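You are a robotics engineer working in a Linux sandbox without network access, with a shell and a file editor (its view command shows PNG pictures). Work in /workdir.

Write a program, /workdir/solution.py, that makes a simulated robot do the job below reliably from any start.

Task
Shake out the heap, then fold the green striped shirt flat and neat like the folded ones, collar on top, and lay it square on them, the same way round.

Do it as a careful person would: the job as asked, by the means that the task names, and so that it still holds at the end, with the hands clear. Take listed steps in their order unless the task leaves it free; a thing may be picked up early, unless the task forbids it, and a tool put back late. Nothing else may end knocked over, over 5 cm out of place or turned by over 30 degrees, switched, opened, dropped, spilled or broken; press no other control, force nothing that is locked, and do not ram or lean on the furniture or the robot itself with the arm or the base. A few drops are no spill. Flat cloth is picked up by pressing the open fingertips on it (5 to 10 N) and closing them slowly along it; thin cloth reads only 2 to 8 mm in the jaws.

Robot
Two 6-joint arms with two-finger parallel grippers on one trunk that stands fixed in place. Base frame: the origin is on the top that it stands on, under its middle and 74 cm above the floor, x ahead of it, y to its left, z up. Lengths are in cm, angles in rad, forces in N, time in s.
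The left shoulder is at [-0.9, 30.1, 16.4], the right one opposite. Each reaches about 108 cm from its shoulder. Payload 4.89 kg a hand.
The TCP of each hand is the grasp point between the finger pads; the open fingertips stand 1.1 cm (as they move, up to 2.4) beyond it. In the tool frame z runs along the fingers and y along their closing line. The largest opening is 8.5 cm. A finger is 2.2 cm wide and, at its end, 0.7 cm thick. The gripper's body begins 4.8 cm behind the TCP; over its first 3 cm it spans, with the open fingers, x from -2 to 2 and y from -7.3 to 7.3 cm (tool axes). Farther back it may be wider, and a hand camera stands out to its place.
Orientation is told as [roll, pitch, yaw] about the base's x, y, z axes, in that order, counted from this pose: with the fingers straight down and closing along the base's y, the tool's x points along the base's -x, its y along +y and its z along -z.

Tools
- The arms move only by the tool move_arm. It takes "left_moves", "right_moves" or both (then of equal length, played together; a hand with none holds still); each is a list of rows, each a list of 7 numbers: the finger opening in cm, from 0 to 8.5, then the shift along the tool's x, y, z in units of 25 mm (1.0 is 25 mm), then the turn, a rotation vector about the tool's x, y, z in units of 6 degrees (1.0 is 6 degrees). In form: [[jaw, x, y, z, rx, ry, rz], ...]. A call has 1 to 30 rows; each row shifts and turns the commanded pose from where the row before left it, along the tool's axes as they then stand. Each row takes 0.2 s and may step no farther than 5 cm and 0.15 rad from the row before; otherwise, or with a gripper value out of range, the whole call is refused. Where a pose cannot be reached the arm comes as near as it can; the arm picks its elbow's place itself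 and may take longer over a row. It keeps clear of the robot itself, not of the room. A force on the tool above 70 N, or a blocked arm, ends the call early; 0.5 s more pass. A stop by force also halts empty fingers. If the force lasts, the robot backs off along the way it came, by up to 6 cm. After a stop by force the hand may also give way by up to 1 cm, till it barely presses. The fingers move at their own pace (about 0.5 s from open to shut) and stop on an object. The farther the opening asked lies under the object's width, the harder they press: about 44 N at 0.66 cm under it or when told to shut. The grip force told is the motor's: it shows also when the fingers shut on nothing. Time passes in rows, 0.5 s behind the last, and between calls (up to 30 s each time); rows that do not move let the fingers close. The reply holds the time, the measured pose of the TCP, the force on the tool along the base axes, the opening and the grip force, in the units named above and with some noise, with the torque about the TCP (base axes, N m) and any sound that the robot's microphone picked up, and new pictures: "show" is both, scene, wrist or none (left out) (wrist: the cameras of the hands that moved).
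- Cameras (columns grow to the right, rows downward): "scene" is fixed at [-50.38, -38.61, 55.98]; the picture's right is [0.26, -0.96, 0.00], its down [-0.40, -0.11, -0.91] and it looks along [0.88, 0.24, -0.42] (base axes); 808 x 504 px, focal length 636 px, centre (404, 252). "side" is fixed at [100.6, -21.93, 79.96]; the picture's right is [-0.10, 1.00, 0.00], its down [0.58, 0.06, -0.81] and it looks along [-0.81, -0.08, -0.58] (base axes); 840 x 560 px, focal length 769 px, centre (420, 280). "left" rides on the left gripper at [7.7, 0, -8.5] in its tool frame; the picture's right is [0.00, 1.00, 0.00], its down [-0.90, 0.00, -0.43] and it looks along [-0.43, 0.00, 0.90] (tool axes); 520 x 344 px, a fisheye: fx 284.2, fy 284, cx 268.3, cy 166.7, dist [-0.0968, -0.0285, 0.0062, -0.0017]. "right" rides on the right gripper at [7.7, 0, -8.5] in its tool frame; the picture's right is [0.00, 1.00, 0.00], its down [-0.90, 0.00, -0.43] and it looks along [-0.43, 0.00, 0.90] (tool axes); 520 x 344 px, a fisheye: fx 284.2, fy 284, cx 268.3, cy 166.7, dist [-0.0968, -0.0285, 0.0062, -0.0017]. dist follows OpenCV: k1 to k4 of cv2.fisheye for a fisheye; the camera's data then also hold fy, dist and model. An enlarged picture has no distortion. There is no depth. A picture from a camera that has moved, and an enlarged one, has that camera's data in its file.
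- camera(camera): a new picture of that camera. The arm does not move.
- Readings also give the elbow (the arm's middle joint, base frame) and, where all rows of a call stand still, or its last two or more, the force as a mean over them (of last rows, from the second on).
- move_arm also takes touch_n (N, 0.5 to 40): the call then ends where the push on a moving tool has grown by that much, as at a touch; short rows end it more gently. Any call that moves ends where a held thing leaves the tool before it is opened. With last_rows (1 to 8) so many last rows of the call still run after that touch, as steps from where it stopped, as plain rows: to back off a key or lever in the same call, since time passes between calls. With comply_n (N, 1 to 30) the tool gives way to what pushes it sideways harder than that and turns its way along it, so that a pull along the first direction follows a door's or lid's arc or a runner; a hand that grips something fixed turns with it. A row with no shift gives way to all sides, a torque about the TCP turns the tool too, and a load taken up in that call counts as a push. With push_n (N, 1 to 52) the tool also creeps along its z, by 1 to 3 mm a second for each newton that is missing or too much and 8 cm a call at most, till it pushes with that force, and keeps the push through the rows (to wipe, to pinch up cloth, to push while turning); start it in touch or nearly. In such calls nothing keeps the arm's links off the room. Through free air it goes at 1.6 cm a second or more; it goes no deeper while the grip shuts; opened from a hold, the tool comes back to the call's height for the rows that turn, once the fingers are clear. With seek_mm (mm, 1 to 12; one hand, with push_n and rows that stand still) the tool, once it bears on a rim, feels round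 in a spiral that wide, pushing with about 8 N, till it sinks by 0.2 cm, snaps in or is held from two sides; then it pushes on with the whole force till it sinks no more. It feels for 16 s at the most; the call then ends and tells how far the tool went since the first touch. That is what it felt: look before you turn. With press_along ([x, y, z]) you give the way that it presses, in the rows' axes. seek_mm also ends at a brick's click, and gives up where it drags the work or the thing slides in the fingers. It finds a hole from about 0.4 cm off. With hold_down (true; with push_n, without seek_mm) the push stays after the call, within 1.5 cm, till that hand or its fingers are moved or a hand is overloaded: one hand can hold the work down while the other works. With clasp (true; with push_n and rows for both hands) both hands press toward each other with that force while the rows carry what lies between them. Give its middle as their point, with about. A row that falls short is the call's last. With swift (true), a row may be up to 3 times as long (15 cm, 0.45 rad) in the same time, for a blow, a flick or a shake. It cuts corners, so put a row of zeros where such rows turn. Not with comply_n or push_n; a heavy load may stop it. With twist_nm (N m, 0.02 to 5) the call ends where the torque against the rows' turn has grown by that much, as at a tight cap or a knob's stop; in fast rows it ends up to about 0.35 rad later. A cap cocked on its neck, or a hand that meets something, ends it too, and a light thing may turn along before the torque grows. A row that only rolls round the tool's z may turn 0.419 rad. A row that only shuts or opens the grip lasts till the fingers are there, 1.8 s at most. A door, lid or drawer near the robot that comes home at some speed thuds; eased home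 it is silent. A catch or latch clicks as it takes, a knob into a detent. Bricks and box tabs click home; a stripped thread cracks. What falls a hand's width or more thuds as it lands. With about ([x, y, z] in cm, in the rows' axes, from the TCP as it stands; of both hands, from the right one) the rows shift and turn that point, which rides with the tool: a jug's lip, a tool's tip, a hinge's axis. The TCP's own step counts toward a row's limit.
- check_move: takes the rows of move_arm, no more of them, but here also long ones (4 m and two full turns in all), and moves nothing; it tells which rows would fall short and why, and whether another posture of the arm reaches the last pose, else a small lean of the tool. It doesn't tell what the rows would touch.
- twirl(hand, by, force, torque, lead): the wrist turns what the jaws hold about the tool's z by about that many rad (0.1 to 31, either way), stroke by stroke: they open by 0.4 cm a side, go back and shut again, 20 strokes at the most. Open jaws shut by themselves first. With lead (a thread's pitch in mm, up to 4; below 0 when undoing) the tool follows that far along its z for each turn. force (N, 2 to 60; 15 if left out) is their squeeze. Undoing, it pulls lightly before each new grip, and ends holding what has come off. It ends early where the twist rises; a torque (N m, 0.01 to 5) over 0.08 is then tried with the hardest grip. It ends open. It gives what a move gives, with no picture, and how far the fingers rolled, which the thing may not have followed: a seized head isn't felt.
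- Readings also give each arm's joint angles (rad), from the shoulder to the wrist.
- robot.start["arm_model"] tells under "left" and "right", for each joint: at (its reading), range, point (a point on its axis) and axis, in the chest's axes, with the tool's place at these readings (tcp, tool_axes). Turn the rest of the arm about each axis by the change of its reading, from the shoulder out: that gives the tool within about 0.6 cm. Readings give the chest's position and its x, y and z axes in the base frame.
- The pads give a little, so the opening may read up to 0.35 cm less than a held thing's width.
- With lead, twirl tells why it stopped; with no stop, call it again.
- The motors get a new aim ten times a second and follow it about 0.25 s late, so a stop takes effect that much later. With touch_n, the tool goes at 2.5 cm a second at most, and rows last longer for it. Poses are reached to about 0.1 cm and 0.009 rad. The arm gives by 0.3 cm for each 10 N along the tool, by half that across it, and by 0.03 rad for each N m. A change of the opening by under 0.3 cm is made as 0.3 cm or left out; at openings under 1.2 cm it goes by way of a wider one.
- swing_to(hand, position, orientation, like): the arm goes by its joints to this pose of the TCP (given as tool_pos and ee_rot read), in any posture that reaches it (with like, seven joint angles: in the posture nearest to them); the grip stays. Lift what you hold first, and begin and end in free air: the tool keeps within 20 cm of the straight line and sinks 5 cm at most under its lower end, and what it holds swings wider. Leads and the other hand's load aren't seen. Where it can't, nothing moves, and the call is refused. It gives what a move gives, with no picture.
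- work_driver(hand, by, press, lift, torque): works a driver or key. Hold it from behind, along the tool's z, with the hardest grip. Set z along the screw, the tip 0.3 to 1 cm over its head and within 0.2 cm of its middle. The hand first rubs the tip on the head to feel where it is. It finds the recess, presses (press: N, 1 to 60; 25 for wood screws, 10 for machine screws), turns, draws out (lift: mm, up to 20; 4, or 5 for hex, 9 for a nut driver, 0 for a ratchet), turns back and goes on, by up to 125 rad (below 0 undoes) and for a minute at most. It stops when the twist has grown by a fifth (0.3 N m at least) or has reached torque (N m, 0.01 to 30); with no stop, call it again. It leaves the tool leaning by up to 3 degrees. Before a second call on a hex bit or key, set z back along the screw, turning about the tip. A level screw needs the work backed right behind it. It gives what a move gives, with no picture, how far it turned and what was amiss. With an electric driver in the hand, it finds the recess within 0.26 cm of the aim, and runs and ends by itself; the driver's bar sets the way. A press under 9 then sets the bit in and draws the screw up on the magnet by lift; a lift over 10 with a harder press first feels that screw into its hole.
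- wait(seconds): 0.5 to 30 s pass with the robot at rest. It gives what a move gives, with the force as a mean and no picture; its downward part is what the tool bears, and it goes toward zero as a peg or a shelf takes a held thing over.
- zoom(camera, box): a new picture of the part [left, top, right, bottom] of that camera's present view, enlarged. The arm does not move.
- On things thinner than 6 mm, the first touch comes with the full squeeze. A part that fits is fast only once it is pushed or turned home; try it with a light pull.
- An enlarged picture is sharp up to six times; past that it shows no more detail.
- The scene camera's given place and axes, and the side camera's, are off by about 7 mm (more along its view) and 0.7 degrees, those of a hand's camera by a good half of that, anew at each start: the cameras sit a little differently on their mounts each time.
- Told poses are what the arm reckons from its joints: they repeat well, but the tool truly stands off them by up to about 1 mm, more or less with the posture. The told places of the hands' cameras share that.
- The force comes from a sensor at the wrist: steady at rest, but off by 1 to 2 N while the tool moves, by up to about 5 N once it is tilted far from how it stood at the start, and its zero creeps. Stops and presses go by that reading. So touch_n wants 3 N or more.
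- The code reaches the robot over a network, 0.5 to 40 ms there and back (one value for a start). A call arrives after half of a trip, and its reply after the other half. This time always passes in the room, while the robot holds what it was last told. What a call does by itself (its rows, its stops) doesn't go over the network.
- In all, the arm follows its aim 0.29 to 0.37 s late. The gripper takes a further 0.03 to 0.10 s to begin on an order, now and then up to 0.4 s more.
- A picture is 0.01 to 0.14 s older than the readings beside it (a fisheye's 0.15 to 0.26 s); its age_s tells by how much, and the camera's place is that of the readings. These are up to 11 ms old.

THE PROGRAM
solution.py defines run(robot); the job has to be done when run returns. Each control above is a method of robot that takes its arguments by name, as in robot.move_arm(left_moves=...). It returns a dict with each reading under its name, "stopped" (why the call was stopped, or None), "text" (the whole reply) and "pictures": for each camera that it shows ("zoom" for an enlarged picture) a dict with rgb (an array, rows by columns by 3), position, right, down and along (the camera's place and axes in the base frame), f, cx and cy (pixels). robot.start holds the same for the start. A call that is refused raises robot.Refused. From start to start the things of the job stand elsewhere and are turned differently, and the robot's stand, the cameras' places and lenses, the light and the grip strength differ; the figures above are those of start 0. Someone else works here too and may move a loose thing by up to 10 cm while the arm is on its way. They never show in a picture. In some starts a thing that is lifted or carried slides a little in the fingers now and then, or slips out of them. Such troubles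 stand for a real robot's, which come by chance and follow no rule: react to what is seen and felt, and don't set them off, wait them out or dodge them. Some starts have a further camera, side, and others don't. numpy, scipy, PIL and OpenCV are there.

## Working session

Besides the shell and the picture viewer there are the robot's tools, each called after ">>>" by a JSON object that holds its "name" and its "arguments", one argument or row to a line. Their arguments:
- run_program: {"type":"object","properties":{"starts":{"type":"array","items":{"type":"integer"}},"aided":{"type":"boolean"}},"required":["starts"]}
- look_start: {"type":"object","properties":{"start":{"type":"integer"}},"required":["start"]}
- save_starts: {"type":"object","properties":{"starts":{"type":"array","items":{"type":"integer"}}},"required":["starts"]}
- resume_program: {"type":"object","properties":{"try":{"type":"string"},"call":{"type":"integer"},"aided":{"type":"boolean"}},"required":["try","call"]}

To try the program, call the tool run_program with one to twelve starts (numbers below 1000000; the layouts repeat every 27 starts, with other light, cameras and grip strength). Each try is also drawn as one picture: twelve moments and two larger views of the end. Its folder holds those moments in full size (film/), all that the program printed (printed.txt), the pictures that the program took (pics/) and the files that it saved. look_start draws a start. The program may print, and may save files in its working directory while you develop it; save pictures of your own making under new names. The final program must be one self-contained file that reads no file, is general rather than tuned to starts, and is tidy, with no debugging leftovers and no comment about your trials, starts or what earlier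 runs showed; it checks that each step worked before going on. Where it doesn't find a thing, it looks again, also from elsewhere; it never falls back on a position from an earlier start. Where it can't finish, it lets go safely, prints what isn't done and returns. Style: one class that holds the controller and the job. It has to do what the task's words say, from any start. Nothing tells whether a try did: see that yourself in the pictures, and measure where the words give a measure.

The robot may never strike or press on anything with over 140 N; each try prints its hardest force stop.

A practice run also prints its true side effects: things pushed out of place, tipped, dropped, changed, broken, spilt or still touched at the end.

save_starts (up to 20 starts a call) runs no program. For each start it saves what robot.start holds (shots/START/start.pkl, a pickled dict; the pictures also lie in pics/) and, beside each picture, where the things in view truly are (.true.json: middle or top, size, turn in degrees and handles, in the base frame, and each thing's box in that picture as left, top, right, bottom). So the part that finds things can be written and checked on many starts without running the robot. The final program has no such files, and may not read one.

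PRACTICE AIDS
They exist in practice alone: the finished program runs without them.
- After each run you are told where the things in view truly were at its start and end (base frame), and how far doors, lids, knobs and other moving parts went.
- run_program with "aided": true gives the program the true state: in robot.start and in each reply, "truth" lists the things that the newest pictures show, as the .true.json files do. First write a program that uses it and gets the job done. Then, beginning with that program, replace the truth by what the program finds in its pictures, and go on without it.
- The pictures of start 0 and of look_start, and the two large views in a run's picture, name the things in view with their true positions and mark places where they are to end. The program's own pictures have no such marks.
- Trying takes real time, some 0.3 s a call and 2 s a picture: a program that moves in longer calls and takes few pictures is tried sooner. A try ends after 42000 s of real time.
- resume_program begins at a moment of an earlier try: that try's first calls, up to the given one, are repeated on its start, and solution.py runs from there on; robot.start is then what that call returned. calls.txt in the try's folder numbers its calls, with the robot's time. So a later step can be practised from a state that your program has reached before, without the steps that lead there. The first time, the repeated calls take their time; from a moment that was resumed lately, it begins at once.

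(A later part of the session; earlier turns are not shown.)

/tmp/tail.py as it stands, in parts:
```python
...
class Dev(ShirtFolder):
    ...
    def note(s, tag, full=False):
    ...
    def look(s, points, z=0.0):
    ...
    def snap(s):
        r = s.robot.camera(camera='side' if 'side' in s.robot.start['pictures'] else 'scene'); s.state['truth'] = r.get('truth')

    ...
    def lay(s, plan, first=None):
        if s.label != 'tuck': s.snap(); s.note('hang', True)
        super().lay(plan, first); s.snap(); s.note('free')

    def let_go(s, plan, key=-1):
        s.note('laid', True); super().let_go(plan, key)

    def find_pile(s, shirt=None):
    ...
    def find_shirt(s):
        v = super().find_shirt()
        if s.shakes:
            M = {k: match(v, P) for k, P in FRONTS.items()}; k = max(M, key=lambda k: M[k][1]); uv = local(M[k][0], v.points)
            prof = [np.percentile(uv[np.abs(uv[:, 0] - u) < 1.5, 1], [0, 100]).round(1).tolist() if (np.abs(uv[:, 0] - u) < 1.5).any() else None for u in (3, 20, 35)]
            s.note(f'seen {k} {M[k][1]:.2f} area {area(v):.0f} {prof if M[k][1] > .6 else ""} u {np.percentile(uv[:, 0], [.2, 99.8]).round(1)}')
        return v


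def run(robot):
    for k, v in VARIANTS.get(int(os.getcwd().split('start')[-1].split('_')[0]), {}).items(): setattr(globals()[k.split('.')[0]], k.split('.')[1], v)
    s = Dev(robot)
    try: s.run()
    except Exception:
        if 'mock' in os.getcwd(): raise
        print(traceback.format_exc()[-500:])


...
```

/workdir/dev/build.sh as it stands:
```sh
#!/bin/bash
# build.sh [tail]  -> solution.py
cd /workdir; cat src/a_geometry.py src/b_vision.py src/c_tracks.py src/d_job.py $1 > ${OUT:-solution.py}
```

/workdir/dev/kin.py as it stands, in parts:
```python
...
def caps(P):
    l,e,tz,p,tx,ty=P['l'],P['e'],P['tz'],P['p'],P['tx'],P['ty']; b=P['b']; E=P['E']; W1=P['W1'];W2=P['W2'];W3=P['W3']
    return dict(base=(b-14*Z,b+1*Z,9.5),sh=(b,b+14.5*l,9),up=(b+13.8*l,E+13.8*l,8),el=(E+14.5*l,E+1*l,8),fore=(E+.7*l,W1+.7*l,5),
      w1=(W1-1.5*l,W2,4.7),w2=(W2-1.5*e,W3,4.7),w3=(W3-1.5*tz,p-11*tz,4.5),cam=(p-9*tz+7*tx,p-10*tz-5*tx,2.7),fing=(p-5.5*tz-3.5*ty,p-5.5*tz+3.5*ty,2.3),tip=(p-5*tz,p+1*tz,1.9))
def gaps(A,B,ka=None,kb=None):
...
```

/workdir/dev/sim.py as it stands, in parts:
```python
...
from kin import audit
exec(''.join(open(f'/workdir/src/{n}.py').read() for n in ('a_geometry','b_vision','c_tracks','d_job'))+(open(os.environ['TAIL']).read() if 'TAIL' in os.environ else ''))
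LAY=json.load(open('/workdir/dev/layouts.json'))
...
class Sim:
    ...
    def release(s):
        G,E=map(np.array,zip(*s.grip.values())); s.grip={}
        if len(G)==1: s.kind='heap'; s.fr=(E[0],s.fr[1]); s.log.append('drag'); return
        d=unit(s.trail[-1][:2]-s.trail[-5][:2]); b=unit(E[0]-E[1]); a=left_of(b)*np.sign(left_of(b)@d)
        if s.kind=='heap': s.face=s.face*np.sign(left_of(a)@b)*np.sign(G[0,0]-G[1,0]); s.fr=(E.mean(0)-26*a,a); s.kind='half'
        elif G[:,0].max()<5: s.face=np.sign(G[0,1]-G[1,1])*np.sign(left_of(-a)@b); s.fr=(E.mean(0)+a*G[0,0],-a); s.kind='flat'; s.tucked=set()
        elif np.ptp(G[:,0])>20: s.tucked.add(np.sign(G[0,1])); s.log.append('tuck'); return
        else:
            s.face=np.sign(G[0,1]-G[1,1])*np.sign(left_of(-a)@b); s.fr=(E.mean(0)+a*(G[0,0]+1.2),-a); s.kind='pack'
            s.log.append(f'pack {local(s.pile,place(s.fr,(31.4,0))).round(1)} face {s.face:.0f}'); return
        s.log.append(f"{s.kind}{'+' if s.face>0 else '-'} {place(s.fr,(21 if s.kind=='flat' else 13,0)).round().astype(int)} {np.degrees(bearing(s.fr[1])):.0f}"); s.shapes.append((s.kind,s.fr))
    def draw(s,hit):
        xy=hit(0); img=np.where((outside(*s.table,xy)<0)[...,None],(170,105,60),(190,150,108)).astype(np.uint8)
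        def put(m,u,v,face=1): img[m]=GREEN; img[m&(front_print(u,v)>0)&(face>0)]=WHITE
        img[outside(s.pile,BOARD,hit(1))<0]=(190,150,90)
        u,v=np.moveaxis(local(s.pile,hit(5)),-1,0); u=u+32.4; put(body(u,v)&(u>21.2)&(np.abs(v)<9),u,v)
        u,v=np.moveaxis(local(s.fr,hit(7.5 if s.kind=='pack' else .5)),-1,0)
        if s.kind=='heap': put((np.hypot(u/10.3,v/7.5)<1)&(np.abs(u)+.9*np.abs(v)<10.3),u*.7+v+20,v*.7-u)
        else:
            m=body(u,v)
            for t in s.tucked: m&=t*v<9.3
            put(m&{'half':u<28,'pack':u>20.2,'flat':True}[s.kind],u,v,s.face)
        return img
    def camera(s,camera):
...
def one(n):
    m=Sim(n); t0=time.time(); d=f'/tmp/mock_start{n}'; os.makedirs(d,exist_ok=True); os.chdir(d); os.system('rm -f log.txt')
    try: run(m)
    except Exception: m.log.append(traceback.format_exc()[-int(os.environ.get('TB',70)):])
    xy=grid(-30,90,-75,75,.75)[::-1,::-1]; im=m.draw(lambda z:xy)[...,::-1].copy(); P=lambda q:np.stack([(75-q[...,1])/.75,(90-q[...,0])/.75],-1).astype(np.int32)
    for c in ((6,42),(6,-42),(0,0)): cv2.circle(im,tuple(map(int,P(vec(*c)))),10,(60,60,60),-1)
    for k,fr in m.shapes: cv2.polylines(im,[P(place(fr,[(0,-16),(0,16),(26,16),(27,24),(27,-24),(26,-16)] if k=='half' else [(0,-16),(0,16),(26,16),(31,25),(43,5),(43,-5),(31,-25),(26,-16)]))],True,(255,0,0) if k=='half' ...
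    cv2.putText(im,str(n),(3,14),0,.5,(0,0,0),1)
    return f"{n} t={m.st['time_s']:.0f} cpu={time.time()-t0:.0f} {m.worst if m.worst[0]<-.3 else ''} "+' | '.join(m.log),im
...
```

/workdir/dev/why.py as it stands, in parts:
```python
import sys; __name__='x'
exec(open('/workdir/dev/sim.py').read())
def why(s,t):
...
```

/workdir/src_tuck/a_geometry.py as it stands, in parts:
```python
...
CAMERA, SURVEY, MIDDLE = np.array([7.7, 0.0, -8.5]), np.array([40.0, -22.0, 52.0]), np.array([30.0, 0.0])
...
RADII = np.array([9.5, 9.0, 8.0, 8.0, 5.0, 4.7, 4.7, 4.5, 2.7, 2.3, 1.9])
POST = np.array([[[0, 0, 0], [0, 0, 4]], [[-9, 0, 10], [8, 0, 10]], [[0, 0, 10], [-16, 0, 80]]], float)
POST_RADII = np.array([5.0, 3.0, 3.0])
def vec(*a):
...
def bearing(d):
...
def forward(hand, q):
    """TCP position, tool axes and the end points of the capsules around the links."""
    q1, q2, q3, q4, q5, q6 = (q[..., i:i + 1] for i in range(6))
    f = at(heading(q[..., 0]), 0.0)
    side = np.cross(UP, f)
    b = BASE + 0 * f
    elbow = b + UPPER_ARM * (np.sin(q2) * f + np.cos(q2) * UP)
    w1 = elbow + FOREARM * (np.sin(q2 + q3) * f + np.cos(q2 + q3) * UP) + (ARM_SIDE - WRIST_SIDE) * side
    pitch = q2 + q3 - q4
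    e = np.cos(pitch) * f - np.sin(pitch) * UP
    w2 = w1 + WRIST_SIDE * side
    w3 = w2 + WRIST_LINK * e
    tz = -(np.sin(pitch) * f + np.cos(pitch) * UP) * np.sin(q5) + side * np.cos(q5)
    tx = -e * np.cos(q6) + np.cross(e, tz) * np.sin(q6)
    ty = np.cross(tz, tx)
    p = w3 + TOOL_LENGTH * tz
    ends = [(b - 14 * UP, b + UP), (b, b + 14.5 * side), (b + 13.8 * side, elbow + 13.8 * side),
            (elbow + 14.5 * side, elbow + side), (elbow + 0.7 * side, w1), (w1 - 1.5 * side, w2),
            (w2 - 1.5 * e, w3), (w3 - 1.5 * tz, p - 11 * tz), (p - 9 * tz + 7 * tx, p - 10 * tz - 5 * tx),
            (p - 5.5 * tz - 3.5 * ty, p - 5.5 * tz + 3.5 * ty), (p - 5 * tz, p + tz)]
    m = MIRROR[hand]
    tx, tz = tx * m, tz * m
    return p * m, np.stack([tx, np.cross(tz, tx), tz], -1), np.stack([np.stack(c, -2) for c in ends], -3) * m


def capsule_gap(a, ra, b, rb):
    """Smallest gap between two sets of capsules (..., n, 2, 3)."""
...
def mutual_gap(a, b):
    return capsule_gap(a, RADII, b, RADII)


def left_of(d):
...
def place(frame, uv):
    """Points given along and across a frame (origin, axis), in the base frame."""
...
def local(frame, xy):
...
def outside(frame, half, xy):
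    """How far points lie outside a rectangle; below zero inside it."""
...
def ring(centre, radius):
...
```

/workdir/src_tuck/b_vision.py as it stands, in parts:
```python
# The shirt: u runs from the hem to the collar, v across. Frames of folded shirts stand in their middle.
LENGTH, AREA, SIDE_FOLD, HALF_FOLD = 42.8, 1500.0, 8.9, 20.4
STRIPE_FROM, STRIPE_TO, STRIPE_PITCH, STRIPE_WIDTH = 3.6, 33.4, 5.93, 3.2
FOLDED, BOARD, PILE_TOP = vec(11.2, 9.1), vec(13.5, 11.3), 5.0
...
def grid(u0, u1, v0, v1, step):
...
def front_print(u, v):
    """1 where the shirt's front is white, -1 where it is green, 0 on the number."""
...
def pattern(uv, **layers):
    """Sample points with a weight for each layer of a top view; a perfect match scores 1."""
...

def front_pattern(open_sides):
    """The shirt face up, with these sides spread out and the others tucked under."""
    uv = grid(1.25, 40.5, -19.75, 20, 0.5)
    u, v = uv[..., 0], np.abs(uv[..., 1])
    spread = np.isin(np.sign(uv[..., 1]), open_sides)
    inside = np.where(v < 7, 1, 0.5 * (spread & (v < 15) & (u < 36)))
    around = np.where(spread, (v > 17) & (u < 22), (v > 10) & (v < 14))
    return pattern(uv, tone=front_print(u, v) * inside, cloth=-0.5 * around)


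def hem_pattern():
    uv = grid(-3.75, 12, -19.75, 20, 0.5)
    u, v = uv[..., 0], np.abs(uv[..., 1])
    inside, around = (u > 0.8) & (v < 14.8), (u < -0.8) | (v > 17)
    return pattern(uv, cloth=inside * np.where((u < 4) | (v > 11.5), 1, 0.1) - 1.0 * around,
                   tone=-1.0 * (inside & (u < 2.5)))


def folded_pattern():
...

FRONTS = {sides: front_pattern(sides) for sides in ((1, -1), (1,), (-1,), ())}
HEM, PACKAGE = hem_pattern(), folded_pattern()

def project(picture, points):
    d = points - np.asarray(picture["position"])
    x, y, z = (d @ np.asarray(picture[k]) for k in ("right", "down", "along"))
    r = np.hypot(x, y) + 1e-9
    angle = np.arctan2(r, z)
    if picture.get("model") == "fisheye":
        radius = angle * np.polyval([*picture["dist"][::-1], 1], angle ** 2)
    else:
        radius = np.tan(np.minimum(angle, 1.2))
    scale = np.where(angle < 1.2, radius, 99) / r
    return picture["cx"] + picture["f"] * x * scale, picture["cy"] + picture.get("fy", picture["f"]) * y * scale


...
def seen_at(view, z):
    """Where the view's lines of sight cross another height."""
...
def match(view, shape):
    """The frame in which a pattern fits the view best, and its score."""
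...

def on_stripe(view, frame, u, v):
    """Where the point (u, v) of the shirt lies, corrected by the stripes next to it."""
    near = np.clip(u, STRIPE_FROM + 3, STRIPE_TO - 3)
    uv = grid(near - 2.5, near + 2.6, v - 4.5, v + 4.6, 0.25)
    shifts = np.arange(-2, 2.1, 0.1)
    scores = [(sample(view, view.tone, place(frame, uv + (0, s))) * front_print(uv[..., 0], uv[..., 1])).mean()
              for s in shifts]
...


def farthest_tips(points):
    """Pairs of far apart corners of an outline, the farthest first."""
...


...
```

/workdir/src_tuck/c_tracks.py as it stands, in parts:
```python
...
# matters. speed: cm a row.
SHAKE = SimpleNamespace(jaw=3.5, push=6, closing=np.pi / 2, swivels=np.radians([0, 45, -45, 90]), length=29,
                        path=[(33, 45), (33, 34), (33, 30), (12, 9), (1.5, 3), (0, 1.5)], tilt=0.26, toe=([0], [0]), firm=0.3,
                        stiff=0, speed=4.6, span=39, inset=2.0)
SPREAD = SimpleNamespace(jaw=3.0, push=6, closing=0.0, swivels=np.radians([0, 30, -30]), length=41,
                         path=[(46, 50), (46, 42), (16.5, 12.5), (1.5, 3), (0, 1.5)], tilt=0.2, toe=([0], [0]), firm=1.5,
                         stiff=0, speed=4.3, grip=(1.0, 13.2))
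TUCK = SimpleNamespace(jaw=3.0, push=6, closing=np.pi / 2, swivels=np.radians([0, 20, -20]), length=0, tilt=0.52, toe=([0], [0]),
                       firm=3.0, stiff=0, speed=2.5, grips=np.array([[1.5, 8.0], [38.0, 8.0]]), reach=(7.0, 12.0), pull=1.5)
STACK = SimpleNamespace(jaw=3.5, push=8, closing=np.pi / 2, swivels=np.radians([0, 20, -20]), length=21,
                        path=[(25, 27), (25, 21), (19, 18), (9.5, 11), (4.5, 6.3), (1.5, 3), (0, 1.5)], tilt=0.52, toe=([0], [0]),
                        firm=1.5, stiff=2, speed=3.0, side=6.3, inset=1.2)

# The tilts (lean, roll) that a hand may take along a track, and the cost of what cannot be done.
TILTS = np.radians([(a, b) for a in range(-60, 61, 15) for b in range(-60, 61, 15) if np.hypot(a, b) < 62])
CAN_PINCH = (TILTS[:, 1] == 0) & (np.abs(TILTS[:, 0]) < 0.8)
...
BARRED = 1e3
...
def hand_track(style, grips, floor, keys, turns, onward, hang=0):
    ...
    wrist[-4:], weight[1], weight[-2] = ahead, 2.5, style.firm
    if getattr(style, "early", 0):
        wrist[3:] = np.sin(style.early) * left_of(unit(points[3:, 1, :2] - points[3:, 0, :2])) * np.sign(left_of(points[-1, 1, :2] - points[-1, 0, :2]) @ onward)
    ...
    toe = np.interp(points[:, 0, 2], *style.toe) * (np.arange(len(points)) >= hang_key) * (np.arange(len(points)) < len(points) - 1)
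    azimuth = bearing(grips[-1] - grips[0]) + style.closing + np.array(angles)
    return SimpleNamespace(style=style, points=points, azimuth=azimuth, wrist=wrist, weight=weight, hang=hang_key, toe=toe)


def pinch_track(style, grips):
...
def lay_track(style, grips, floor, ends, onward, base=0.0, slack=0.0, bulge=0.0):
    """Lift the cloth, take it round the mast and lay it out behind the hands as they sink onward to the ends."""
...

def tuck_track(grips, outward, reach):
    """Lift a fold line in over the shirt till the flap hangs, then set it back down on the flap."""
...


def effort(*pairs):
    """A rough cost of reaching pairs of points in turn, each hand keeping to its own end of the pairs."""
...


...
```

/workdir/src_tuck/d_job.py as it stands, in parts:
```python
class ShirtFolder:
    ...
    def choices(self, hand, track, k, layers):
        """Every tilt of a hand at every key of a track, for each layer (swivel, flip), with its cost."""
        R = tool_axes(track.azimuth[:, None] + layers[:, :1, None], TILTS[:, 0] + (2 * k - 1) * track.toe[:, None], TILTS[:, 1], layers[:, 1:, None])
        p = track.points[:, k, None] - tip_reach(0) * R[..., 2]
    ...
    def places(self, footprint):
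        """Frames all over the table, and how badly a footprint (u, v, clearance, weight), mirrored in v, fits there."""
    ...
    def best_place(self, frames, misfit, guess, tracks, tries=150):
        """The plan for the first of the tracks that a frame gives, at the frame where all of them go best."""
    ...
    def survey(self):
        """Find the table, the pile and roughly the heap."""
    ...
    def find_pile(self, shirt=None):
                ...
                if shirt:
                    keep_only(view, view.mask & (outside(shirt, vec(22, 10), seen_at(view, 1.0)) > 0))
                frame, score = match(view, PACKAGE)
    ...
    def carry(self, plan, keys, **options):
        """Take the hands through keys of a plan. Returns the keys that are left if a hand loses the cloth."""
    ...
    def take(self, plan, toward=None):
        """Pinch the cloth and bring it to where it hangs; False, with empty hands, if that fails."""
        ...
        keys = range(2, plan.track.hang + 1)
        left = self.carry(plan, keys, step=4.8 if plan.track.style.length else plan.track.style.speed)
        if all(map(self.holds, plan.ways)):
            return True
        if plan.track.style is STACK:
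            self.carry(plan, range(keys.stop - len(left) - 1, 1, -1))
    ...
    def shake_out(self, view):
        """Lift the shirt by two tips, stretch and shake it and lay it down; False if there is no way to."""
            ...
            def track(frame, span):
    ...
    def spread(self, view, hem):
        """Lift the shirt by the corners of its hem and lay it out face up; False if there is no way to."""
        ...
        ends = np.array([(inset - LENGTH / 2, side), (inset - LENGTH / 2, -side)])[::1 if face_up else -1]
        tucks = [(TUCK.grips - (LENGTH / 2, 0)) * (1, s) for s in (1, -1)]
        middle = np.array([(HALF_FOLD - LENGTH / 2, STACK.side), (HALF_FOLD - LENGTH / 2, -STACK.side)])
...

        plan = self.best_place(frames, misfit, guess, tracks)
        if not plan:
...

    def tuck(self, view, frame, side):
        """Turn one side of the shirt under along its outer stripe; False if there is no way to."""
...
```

View /tmp/a.jpg

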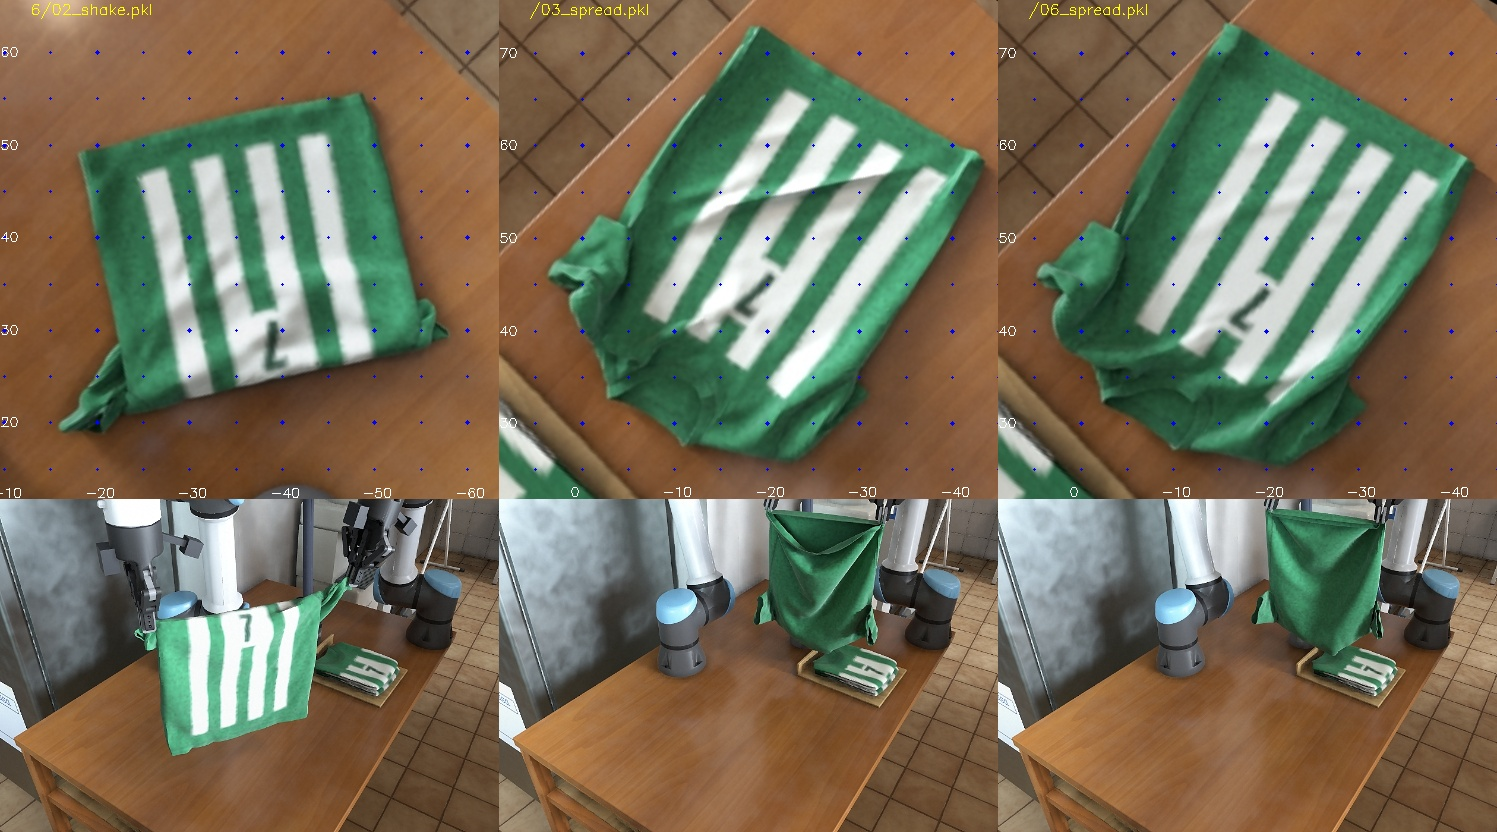

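```bash
cd /workdir; python - <<'E'
import re
def sub(f,a,b,n=1):
    s=open(f).read(); assert s.count(a)>=1,(f,a); open(f,'w').write(s.replace(a,b) if n==0 else s.replace(a,b,n))
def cut(f,a,b,new):
    s=open(f).read(); i=s.index(a); j=s.index(b,i); open(f,'w').write(s[:i]+new+s[j:])
A,B,C,D=['src/'+n+'.py' for n in ('a_geometry','b_vision','c_tracks','d_job')]
sub(A,"(p - 5.5 * tz - 3.5 * ty, p - 5.5 * tz + 3.5 * ty)","(p - 6.3 * tz - 5.1 * ty, p - 6.3 * tz + 5.1 * ty)")
sub(A,"    return capsule_gap(a, RADII, b, RADII)","    return capsule_gap(a, RADII + MARGINS, b, RADII + MARGINS)")
sub(A,"POST = np.array","MARGINS = np.array([0.5, 0.5, 0.5, 0.5, 1.2, 1.2, 0.5, 0, 0, 0, 0])\nPOST = np.array")
cut(B,"def front_pattern","def hem_pattern",'''def front_pattern(start):
    """The shirt spread out face up, from this far above its hem on."""
    uv = grid(max(start - 4, 0) + 1.25, 40.5, -19.75, 20, 0.5)
    u, v = uv[..., 0], np.abs(uv[..., 1])
    inside = np.where(v < 7, 1, 0.5 * ((v < 15) & (u < 36))) * (u > start + 1)
    around = (v > 17) & (u < 22) | (u < start - 1)
    return pattern(uv, tone=front_print(u, v) * inside, cloth=-0.5 * around)


''')
cut(B,"FRONTS = ","\n\n\ndef project","FLAT, HALVED, HEM, PACKAGE = front_pattern(0), front_pattern(HALF_FOLD), hem_pattern(), folded_pattern()")
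sub(B,"LENGTH, AREA, SIDE_FOLD, HALF_FOLD = 42.8, 1500.0, 8.9, 20.4","LENGTH, AREA, HALF_FOLD = 42.8, 1500.0, 20.4")
cut(B,"def on_stripe","def farthest_tips","")
cut(C,"SHAKE = ","\n# The tilts",'''SHAKE = SimpleNamespace(jaw=3.5, push=6, closing=np.pi / 2, swivels=np.radians([0, 45, -45, 90]), length=29,
                        path=[(33, 45), (33, 34), (33, 30), (12, 9), (1.5, 3), (0, 1.5)], tilt=0.26, firm=0.3, stiff=0,
                        speed=4.6, span=39, inset=2.0)
SPREAD = SimpleNamespace(jaw=3.0, push=6, closing=0.0, swivels=np.radians([0, 30, -30]), length=41,
                         path=[(46, 50), (46, 42), (16.5, 12.5), (1.5, 3), (0, 1.5)], tilt=0.2, firm=1.5, stiff=0,
                         speed=4.3, grip=(1.0, 13.2))
HALVE = SimpleNamespace(jaw=3.5, push=6, closing=np.pi / 2, swivels=np.radians([0, 20, -20]), length=21,
                        path=[(25, 27), (25, 22), (19, 17), (9.5, 10), (4.5, 6), (1.5, 3), (0, 1.5)], tilt=0.4, firm=1.5,
                        stiff=1, speed=3.6, side=12.0, inset=1.3)
DRAPE = SimpleNamespace(jaw=5.5, push=8, closing=np.pi / 2, swivels=np.radians([0, 20, -20]), length=27,
                        path=[(2.5, 33), (2.5, 28.5), (8.5, 22.5), (15.5, 15), (8, 8), (1.5, 3), (0, 1.5)], tilt=0.4,
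                        firm=1.5, stiff=1, speed=2.5, grips=np.array([[-8.4, 9.0], [6.6, 9.0]]), inset=2.5)
''')
cut(C,'    if getattr(style, "early"',"    azimuth = bearing(grips","")
sub(C,", toe=toe)",")")
cut(C,"def tuck_track","def effort","")
sub(D,"TILTS[:, 0] + (2 * k - 1) * track.toe[:, None], ","TILTS[:, 0], ")
sub(D,"plan.track.style is STACK","plan.track.style in (HALVE, DRAPE)")
sub(D,"step=4.8 if plan.track.style.length else plan.track.style.speed","step=4.8")
cut(D,"        tucks = [(TUCK","        plan = self.best_place(frames, misfit, guess, tracks)",'''        middle = np.array([(HALF_FOLD - LENGTH / 2, s * HALVE.side) for s in (1, -1)])
        body = [(u, *rest) for u in np.linspace(-21, 21, 7) for rest in ((3.5, 1, 1), (10, 1.5, 1.2), (15.5, 0.5, 0.5))]
        frames, misfit = self.places(body + [(-21, 14, 1, 0.6), (12, 23, 0, 0.15), (26, 8, 0, 0.15)])
        guess = effort(grips, place(frames, ends)) + effort(place(frames, middle))

        def tracks(frame):
            return [lay_track(SPREAD, grips, 0.3, place(frame, ends), -frame[1]), pinch_track(HALVE, place(frame, middle))]

''')
cut(D,"    def tuck(self","def run(robot)",'''    def halve(self, view, frame):
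        """Lift the shirt across its middle and lay it down doubled, collar on top; False if there is no way to."""
        u = np.percentile(local(frame, view.points)[:, 0], 99.8) - (LENGTH - HALF_FOLD)
        grips = place(frame, [(u, s * HALVE.side) for s in (1, -1)])
        ends = np.array([(HALVE.inset - FOLDED[0], s * HALVE.side) for s in (1, -1)])
        body = [(u, *rest) for u in (-11, -4, 3, 10) for rest in ((3.5, 1, 1), (10, 1.5, 1.2), (15.5, 0.5, 1))]
        frames, misfit = self.places(body + [(2, 22, 0, 0.3), (15, 10, 0, 0.3)])
        misfit += 0.01 * np.linalg.norm(place(frames, ends) - grips, axis=-1).sum(-1)
        for side in self.drape_sides():
            held = DRAPE.grips * (1, side)
            guess = effort(grips, place(frames, ends)) + effort(place(frames, held), self.drape_ends(side))
            plan = self.best_place(frames, misfit, guess, lambda frame: [
                lay_track(HALVE, grips, 0.3, place(frame, ends), -frame[1]), self.drape_track(frame, side)])
            if plan:
                if self.take(plan):
                    self.lay(plan)
                    self.outline = place(plan.frame, [(u, s * v) for u, v in ((-12, 17), (3, 23), (12, 10)) for s in (1, -1)])
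                return True
        return False

    def drape_ends(self, side):
        return place(self.pile, (DRAPE.grips - (0, DRAPE.inset)) * (1, side))

    def drape_track(self, frame, side):
        return lay_track(DRAPE, place(frame, DRAPE.grips * (1, side)), 0.5, self.drape_ends(side),
                         side * left_of(self.pile[1]), PILE_TOP + 0.3, bulge=10 * (self.pile[0][0] < 0))

    def drape_sides(self):
        """The sides of the pile on which the hands can end, the easier first."""
        plans = {side: self.plan(self.drape_track((MIDDLE + (15, 0), self.pile[1]), side)) for side in (1, -1)}
        return sorted(plans, key=lambda side: plans[side].cost if plans[side] else BARRED)

    def drape(self, view, frame):
        """Lift the doubled shirt along one side and drape it on the pile in three; False if there is no way to."""
        u = np.percentile(local(frame, view.points)[:, 0], (0.2, 99.8)).mean()
        frame = place(frame, (u, 0)), frame[1]
        self.find_pile(frame)
        plan = min(filter(None, (self.plan(self.drape_track(frame, side)) for side in (1, -1))),
                   key=lambda plan: plan.cost, default=None)
        if plan and self.take(plan):
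            self.lay(plan)
            self.stacked = True
        return bool(plan)

    def step(self):
        """Look at the shirt and do the next thing that it needs."""
        view = self.find_shirt()
        if self.shakes:
            for shape, length, least, act in ((HALVED, LENGTH - HALF_FOLD, 0.8, self.drape), (FLAT, LENGTH, 0.84, self.halve)):
                frame, score = match(view, shape)
                if score > least and abs(np.ptp(local(frame, view.points)[:, 0]) - length) < 2.5 and act(view, frame):
                    return
            hem, score = match(view, HEM)
            if score > 0.93 and self.spread(view, hem):
                return
        if not self.shake_out(view):
            raise RuntimeError("the shirt is out of reach")

    def run(self):
        self.shakes, self.stacked = 0, False
        self.survey()
        for _ in range(6):
            self.step()
            if self.stacked:
                self.look(ring(self.pile[0], 17), PILE_TOP)
                return


''')
sub(D,"outside(shirt, vec(22, 10), seen_at(view, 1.0))","outside(shirt, vec(12, 20), seen_at(view, 1.0))")
# dev tools
sub('dev/log_tail.py',"M = {k: match(v, P) for k, P in FRONTS.items()}","M = {k: match(v, P) for k, P in (('flat', FLAT), ('halved', HALVED))}")
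sub('dev/log_tail.py',"for u in (3, 20, 35)]","for u in (3, 23, 35)]")
sub('dev/log_tail.py',"f'seen {k} {M[k][1]:.2f} area","f'seen {k} {M[\"flat\"][1]:.2f}/{M[\"halved\"][1]:.2f} area")
sub('dev/log_tail.py',"    s = Dev(robot)\n","""    s = Dev(robot)
    if globals().get('RESUME'):
        t, p, o = RESUME; s.table = (vec(*t[0]), vec(*t[1])), vec(*t[2]); s.pile = vec(*p[0]), vec(*p[1]); s.outline = ring(vec(*o), 20)
        s.survey = lambda: setattr(s, 'shakes', 1)
""")
cut('dev/sim.py',"        elif np.ptp(G[:,0])>20","        s.log.append(f\"{s.kind}",'''        elif s.kind=='flat': s.face=np.sign(G[0,1]-G[1,1])*np.sign(left_of(-a)@b); s.fr=(E.mean(0)+a*(G[0,0]+1.2),-a); s.kind='halved'
        else:
            ax=b*np.sign(G[0,0]-G[1,0]); sd=np.sign(G[0,1]); s.face=sd*np.sign(left_of(ax)@a); s.fr=(E.mean(0)-G[:,0].mean()*ax-6.5*a,ax); s.kind='pack'; s.tucked={1,-1}
            s.log.append(f'pack {local(s.pile,place(s.fr,(31.6,0))).round(1)} face {s.face:.0f} side {sd:.0f}'); return
''')
sub('dev/sim.py',"{'half':u<28,","{'half':u<28,'halved':u>20.4,")
sub('dev/sim.py',"(21 if s.kind=='flat' else 13,0)","({'flat':21,'halved':31.6}.get(s.kind,13),0)")
sub('dev/sim.py',"if k=='half' else [(0,-16),(0,16),(26,16)","if k=='half' else [(20.4*(k=='halved'),-16),(20.4*(k=='halved'),16),(26,16)")
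sub('dev/sim.py',"(255,0,0) if k=='half' else (0,0,255)","{'half':(255,0,0),'flat':(0,0,255),'halved':(0,255,255)}[k]")
sub('dev/kin.py',"fing=(p-5.5*tz-3.5*ty,p-5.5*tz+3.5*ty,2.3)","fing=(p-6.3*tz-5*ty,p-6.3*tz+5*ty,2.3)")
E
(echo; echo "VARIANTS={}"; cat dev/log_tail.py) > /tmp/tail.py; TAIL=/tmp/tail.py TB=500 OMP_NUM_THREADS=1 python dev/sim.py 14 4 25 16; cut -d'|' -f1 /tmp/mock_start14/log.txt | grep -E "cost|seen"
```

```text
14 t=103 cpu=14  half+ [ 32 -19] -135 | flat+ [ 41 -19] -150 | halved+ [ 41 -20] -120 | pack [ 0.2 -0. ] face 1 side 1
4 t=99 cpu=14  half+ [ 32 -19] -135 | flat+ [ 32 -10] -135 | halved+ [ 34 -11] -135 | pack [ 0.2 -0. ] face 1 side 1
25 t=100 cpu=17  half+ [ 32 -19] -135 | flat+ [ 35 -13] -135 | halved+ [ 37 -20] -135 | pack [ 0.1 -0. ] face 1 side 1
16 t=92 cpu=18  half+ [ 38 -34] -165 | flat+ [ 47 -22] -135 | halved+ [ 43 -17] -135 | pack [ 0.2 -0. ] face 1 side 1
[shake cost 1.0 left sw0 [15  0]/[ 0 15] right sw0 [0 0]/[0 0]] t=4 r=3 
[seen halved 0.72/0.72 area 916 [None, [-22.6, 22.6], [-15.9, 15.9]] u [21.6 49.3]] t=33 r=4 
[spread cost 1.2 right sw0 [0 0]/[-15   0] left sw0 [0 0]/[-15   0]] t=33 r=7 
[seen flat 0.98/0.83 area 1483 [[-16.1, 16.1], [-16.1, 16.1], [-23.5, 23.4]] u [ 0.2 42. ]] t=57 r=8 
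[halve cost 0.2 right sw0 [0 0]/[  0 -15] left sw0 [0 0]/[  0 -15]] t=57 r=12 
[seen halved 0.51/0.99 area 826 [None, [-16.0, 16.0], [-23.4, 23.4]] u [20.6 42.2]] t=75 r=13 
[drape cost 1.8 left sw0 [15  0]/[ 0 45] right sw0 [0 0]/[ 0 15]] t=77 r=14 
```

```bash
cd /workdir; python - <<'E'
s=open('dev/log_tail.py').read()
s=s.replace("""        if s.label != 'tuck': s.snap(); s.note('hang', True)
        super().lay(plan, first)""","""        s.snap(); s.note('hang', True)
        if s.label == 'drape' and globals().get('STOPS'):
            first = plan.track.hang + 1
            for k in STOPS:
                s.carry(plan, range(first, plan.track.hang + k + 1), step=DRAPE.speed); first = plan.track.hang + k + 1; s.snap(); s.note(f'key {k}', True)
        super().lay(plan, first)""")
s=s.replace("""        r = s.robot.camera(camera='side' if""","""        if s.label == 'drape': s.robot.camera(camera='scene')
        r = s.robot.camera(camera='side' if""")
open('dev/log_tail.py','w').write(s)
E
cat > dev/v8.py <<'E'

STOPS=(2,3,4)
def _g(v,a=-8.4,b=6.6): return np.array([[a,v],[b,v]])
VARIANTS={14:{}, 16:{'DRAPE.jaw':6.5,'DRAPE.grips':_g(9.0,-7.5,6.2)},
 10:{'DRAPE.jaw':4.5,'DRAPE.grips':_g(9.6),'DRAPE.inset':2.7,'DRAPE.path':[(1,34),(1,30),(8,23.5),(16,15.5),(8,8),(1.5,3),(0,1.5)],'HALVE.side':10.},
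 12:{'DRAPE.grips':_g(8.4,-8.8,7),'DRAPE.inset':1.8,'DRAPE.path':[(2.5,33),(2.5,28),(9,22),(16.5,14),(10,10.5),(1.5,3),(0,1.5)]},
 19:{'HALVE.jaw':3.0,'DRAPE.tilt':.6}, 2:{}}
E
cat dev/v8.py dev/log_tail.py > /tmp/tail.py; dev/build.sh /tmp/tail.py; TAIL=/tmp/tail.py TB=500 OMP_NUM_THREADS=1 python dev/sim.py 14 16 10 12 19 2; for n in 14 16 10 12 19 2; do cut -d'|' -f1 /tmp/mock_start$n/log.txt | grep -E "(halve|drape) cost"; done
```

```text
14 t=104 cpu=16  half+ [ 32 -19] -135 | flat+ [ 41 -19] -150 | halved+ [ 41 -20] -120 | pack [ 0.2 -0. ] face 1 side 1
16 t=95 cpu=18  half+ [ 38 -34] -165 | flat+ [ 47 -22] -135 | halved+ [ 44 -23] -105 | pack [ 0.2 -0. ] face 1 side 1
10 t=94 cpu=19  half+ [ 35 -16] -150 | flat+ [ 41 -22] -150 | halved+ [ 40 -17] -135 | pack [0.3 0.4] face 1 side 1
12 t=106 cpu=23  half+ [ 20 -25] -135 | flat+ [ 26 -16] -90 | halved+ [ 25 -13] -150 | pack [ 0.2 -0.1] face 1 side -1
19 t=117 cpu=26  half+ [ 20 -25] -135 | flat+ [ 29 -19] -90 | halved+ [ 30 -16] 30 | pack [ 0.3 -0. ] face 1 side 1
2 t=106 cpu=23  half- [35  5] -135 | flat+ [44  8] 0 | halved+ [51  5] -15 | pack [ 0.2 -0. ] face 1 side 1
[halve cost 0.2 right sw0 [0 0]/[  0 -15] left sw0 [0 0]/[  0 -15]] t=57 r=13 
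[drape cost 1.8 left sw0 [15  0]/[ 0 45] right sw0 [0 0]/[ 0 15]] t=77 r=16 
[halve cost 0.2 right sw0 [0 0]/[  0 -15] left sw0 [0 0]/[  0 -15]] t=48 r=15 
[drape cost 1.6 left sw0 [15  0]/[15 29] right sw0 [0 0]/[ 0 15]] t=68 r=17 
[halve cost 0.3 right sw0 [0 0]/[  0 -15] left sw0 [0 0]/[  0 -15]] t=50 r=33 
[drape cost 0.9 left sw0 [15  0]/[15 14] right sw0 [0 0]/[ 0 15]] t=69 r=35 
[halve cost 0.8 right sw0 [0 0]/[  0 -15] left sw0 [0 0]/[  0 -30]] t=58 r=36 
[drape cost 4.9 right sw-20 [14  5]/[19 -8] left sw0 [0 0]/[ 0 30]] t=81 r=40 
[halve cost 2.9 left sw0 [0 0]/[  0 -15] right sw0 [15  0]/[15 14]] t=59 r=58 
[drape cost 2.7 right sw0 [15  0]/[15 29] left sw0 [0 0]/[ 0 30]] t=86 r=61 
[halve cost 0.2 left sw0 [0 0]/[  0 -15] right sw0 [0 0]/[  0 -15]] t=54 r=60 
[drape cost 1.8 left sw0 [15  0]/[15 14] right sw0 [0 0]/[ 0 30]] t=75 r=63 
```

>>> {"name": "run_program", "arguments": {
  "starts": [14,16,10,12,19,2],
  "aided": true
}}

```text
start 14: the program ran to its end; ended at 123 s after 75 calls; force stops 0; side effects: none; picture: runs/018_start14/film.png
truly, at the start (base frame, cm): green striped shirt middle [41.6, -13.4, 3.2], its own corners (two of the hem, then the upper outer ends) [[48.9, -10.2, 0.1], [42.4, -13.5, 0.1], [33.5, -5.8, 0.1], [49.5, -18.7, 0.1]], the middle of its top edge [33.0, -14.2, 0.5], 21% lying open
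truly, at the end (base frame, cm): green striped shirt middle [19.1, 14.5, 6.5], its own corners (two of the hem, then the upper outer ends) [[11.9, 8.8, 5.4], [14.3, 10.0, 5.1], [17.4, 11.1, 5.7], [14.4, 17.1, 6.2]], the middle of its top edge [8.5, 10.3, 5.2], 27% lying open; folded striped shirt middle [17.3, 14.3, 3.9], turned 117.0 degrees; folded striped shirt middle [17.5, 15.1, 1.8], turned 115.0 degrees; shirt board middle [16.9, 14.7, 2.3], turned 116.0 degrees

start 16: the program ran to its end; ended at 170 s after 82 calls; force stops 0; side effects: none; picture: runs/018_start16/film.png
truly, at the start (base frame, cm): green striped shirt middle [51.1, -28.1, 3.2], its own corners (two of the hem, then the upper outer ends) [[57.2, -22.9, 0.1], [51.8, -27.9, 0.1], [41.2, -23.1, 0.1], [60.1, -30.9, 0.1]], the middle of its top edge [43.0, -31.3, 0.5], 21% lying open; folded striped shirt middle [21.6, 8.5, 3.9], turned 135.0 degrees; folded striped shirt middle [21.5, 9.4, 1.8], turned 132.0 degrees; shirt board middle [21.1, 8.8, 2.3], turned 134.0 degrees
truly, at the end (base frame, cm): green striped shirt middle [44.5, -21.3, 0.8], its own corners (two of the hem, then the upper outer ends) [[58.1, -32.8, 0.2], [32.2, -21.9, 0.1], [28.6, -20.4, 0.1], [62.3, -27.8, 0.1]], the middle of its top edge [40.5, -33.1, 0.2], 54% lying open; folded striped shirt middle [21.6, 8.5, 3.9], turned 135.0 degrees; folded striped shirt middle [21.5, 9.4, 1.8], turned 132.0 degrees; shirt board middle [21.1, 8.8, 2.3], turned 134.0 degrees; rod board middle [49.9, -44.9, -17.0], turned 135.0 degrees

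start 10: the program ran to its end; ended at 125 s after 73 calls; force stops 0; side effects: none; picture: runs/018_start10/film.png
truly, at the start (base frame, cm): green striped shirt middle [44.6, -23.6, 3.2], its own corners (two of the hem, then the upper outer ends) [[51.9, -20.4, 0.1], [45.3, -23.7, 0.1], [36.4, -16.1, 0.1], [52.5, -28.8, 0.1]], the middle of its top edge [35.9, -24.5, 0.5], 21% lying open; folded striped shirt middle [24.6, 13.2, 3.9], turned 122.0 degrees; folded striped shirt middle [24.8, 14.0, 1.8], turned 120.0 degrees; shirt board middle [24.2, 13.5, 2.3], turned 121.0 degrees
truly, at the end (base frame, cm): green striped shirt middle [25.2, 12.9, 6.7], its own corners (two of the hem, then the upper outer ends) [[19.2, 6.3, 5.6], [19.3, 8.0, 5.1], [25.6, 7.8, 5.0], [24.2, 14.0, 7.9]], the middle of its top edge [14.5, 7.8, 5.4], 25% lying open; folded striped shirt middle [24.6, 13.1, 3.9], turned 122.0 degrees

start 12: the program ran to its end; ended at 142 s after 76 calls; force stops 0; side effects: none; picture: runs/018_start12/film.png
truly, at the start (base frame, cm): green striped shirt middle [22.0, -23.2, 3.2], its own corners (two of the hem, then the upper outer ends) [[29.8, -21.6, 0.1], [22.6, -23.4, 0.1], [15.7, -14.0, 0.1], [28.5, -30.0, 0.1]], the middle of its top edge [13.3, -22.1, 0.5], 21% lying open; folded striped shirt middle [19.4, 18.8, 3.9], turned 89.0 degrees; folded striped shirt middle [19.9, 19.4, 1.8], turned 86.0 degrees; shirt board middle [19.2, 19.3, 2.3], turned 87.0 degrees
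truly, at the end (base frame, cm): green striped shirt middle [19.9, 19.6, 6.4], its own corners (two of the hem, then the upper outer ends) [[12.3, 19.4, 5.2], [12.6, 22.0, 6.3], [16.4, 14.8, 6.4], [19.9, 19.7, 5.8]], the middle of its top edge [7.2, 19.5, 5.2], 26% lying open; folded striped shirt middle [19.4, 18.8, 3.9], turned 89.0 degrees; folded striped shirt middle [19.9, 19.4, 1.8], turned 86.0 degrees; shirt board middle [19.2, 19.3, 2.3], turned 87.0 degrees

start 19: the program ran to its end; ended at 41 s after 20 calls; force stops 0; side effects: none; picture: runs/018_start19/film.png
truly, at the start (base frame, cm): green striped shirt middle [16.9, -24.0, 3.1], its own corners (two of the hem, then the upper outer ends) [[24.7, -24.4, 0.1], [17.4, -24.3, 0.1], [13.1, -13.4, 0.1], [21.3, -32.2, 0.1]], the middle of its top edge [8.7, -20.6, 0.5], 21% lying open; folded striped shirt middle [22.4, 17.8, 3.9], turned 66.0 degrees; folded striped shirt middle [23.2, 18.1, 1.8], turned 63.0 degrees
truly, at the end (base frame, cm): green striped shirt middle [18.9, -29.4, 0.8], its own corners (two of the hem, then the upper outer ends) [[43.0, -28.1, 0.2], [20.5, -6.1, 0.3], [-3.7, -20.0, 1.7], [28.1, -47.8, 2.0]], the middle of its top edge [20.1, -25.6, 0.3], 64% lying open
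e = self.look(outline)
  File "solution.py", line 1042, in look
    return super().look(points, z)
           ~~~~~~~~~~~~^^^^^^^^^^^
  File "solution.py", line 731, in look
    self.travel(best[2], dict.fromkeys(HANDS, 8.5))
    ~~~~~~~~~~~^^^^^^^^^^^^^^^^^^^^^^^^^^^^^^^^^^^^
  File "solution.py", line 524, in travel
    corners = self.route(goal)
  File "solution.py", line 596, in route
    raise RuntimeError("there is no free way for the arms")
RuntimeError: there is no free way for the arms

start 2: the program ran to its end; ended at 164 s after 76 calls; force stops 0; side effects: none; picture: runs/018_start2/film.png
truly, at the start (base frame, cm): green striped shirt middle [21.7, 21.9, 3.2], its own corners (two of the hem, then the upper outer ends) [[14.0, 19.7, 0.1], [21.0, 22.1, 0.1], [28.6, 13.2, 0.1], [14.6, 28.2, 0.1]], the middle of its top edge [30.4, 21.5, 0.5], 21% lying open; folded striped shirt middle [22.4, -19.5, 3.9], turned -100.0 degrees; shirt board middle [22.5, -20.0, 2.3], turned -101.0 degrees; folded striped shirt middle [21.8, -20.0, 1.8], turned -103.0 degrees
truly, at the end (base frame, cm): green striped shirt middle [44.4, 8.5, 0.5], its own corners (two of the hem, then the upper outer ends) [[22.1, 1.9, 1.9], [46.9, -12.7, 1.0], [69.0, 4.5, 0.4], [30.9, 30.6, 1.1]], the middle of its top edge [55.1, 24.5, 0.2], 89% lying open; folded striped shirt middle [22.4, -19.5, 3.9], turned -100.0 degrees; folded striped shirt middle [21.8, -20.0, 1.8], turned -103.0 degrees; shirt board middle [22.5, -20.0, 2.3], turned -101.0 degrees
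```

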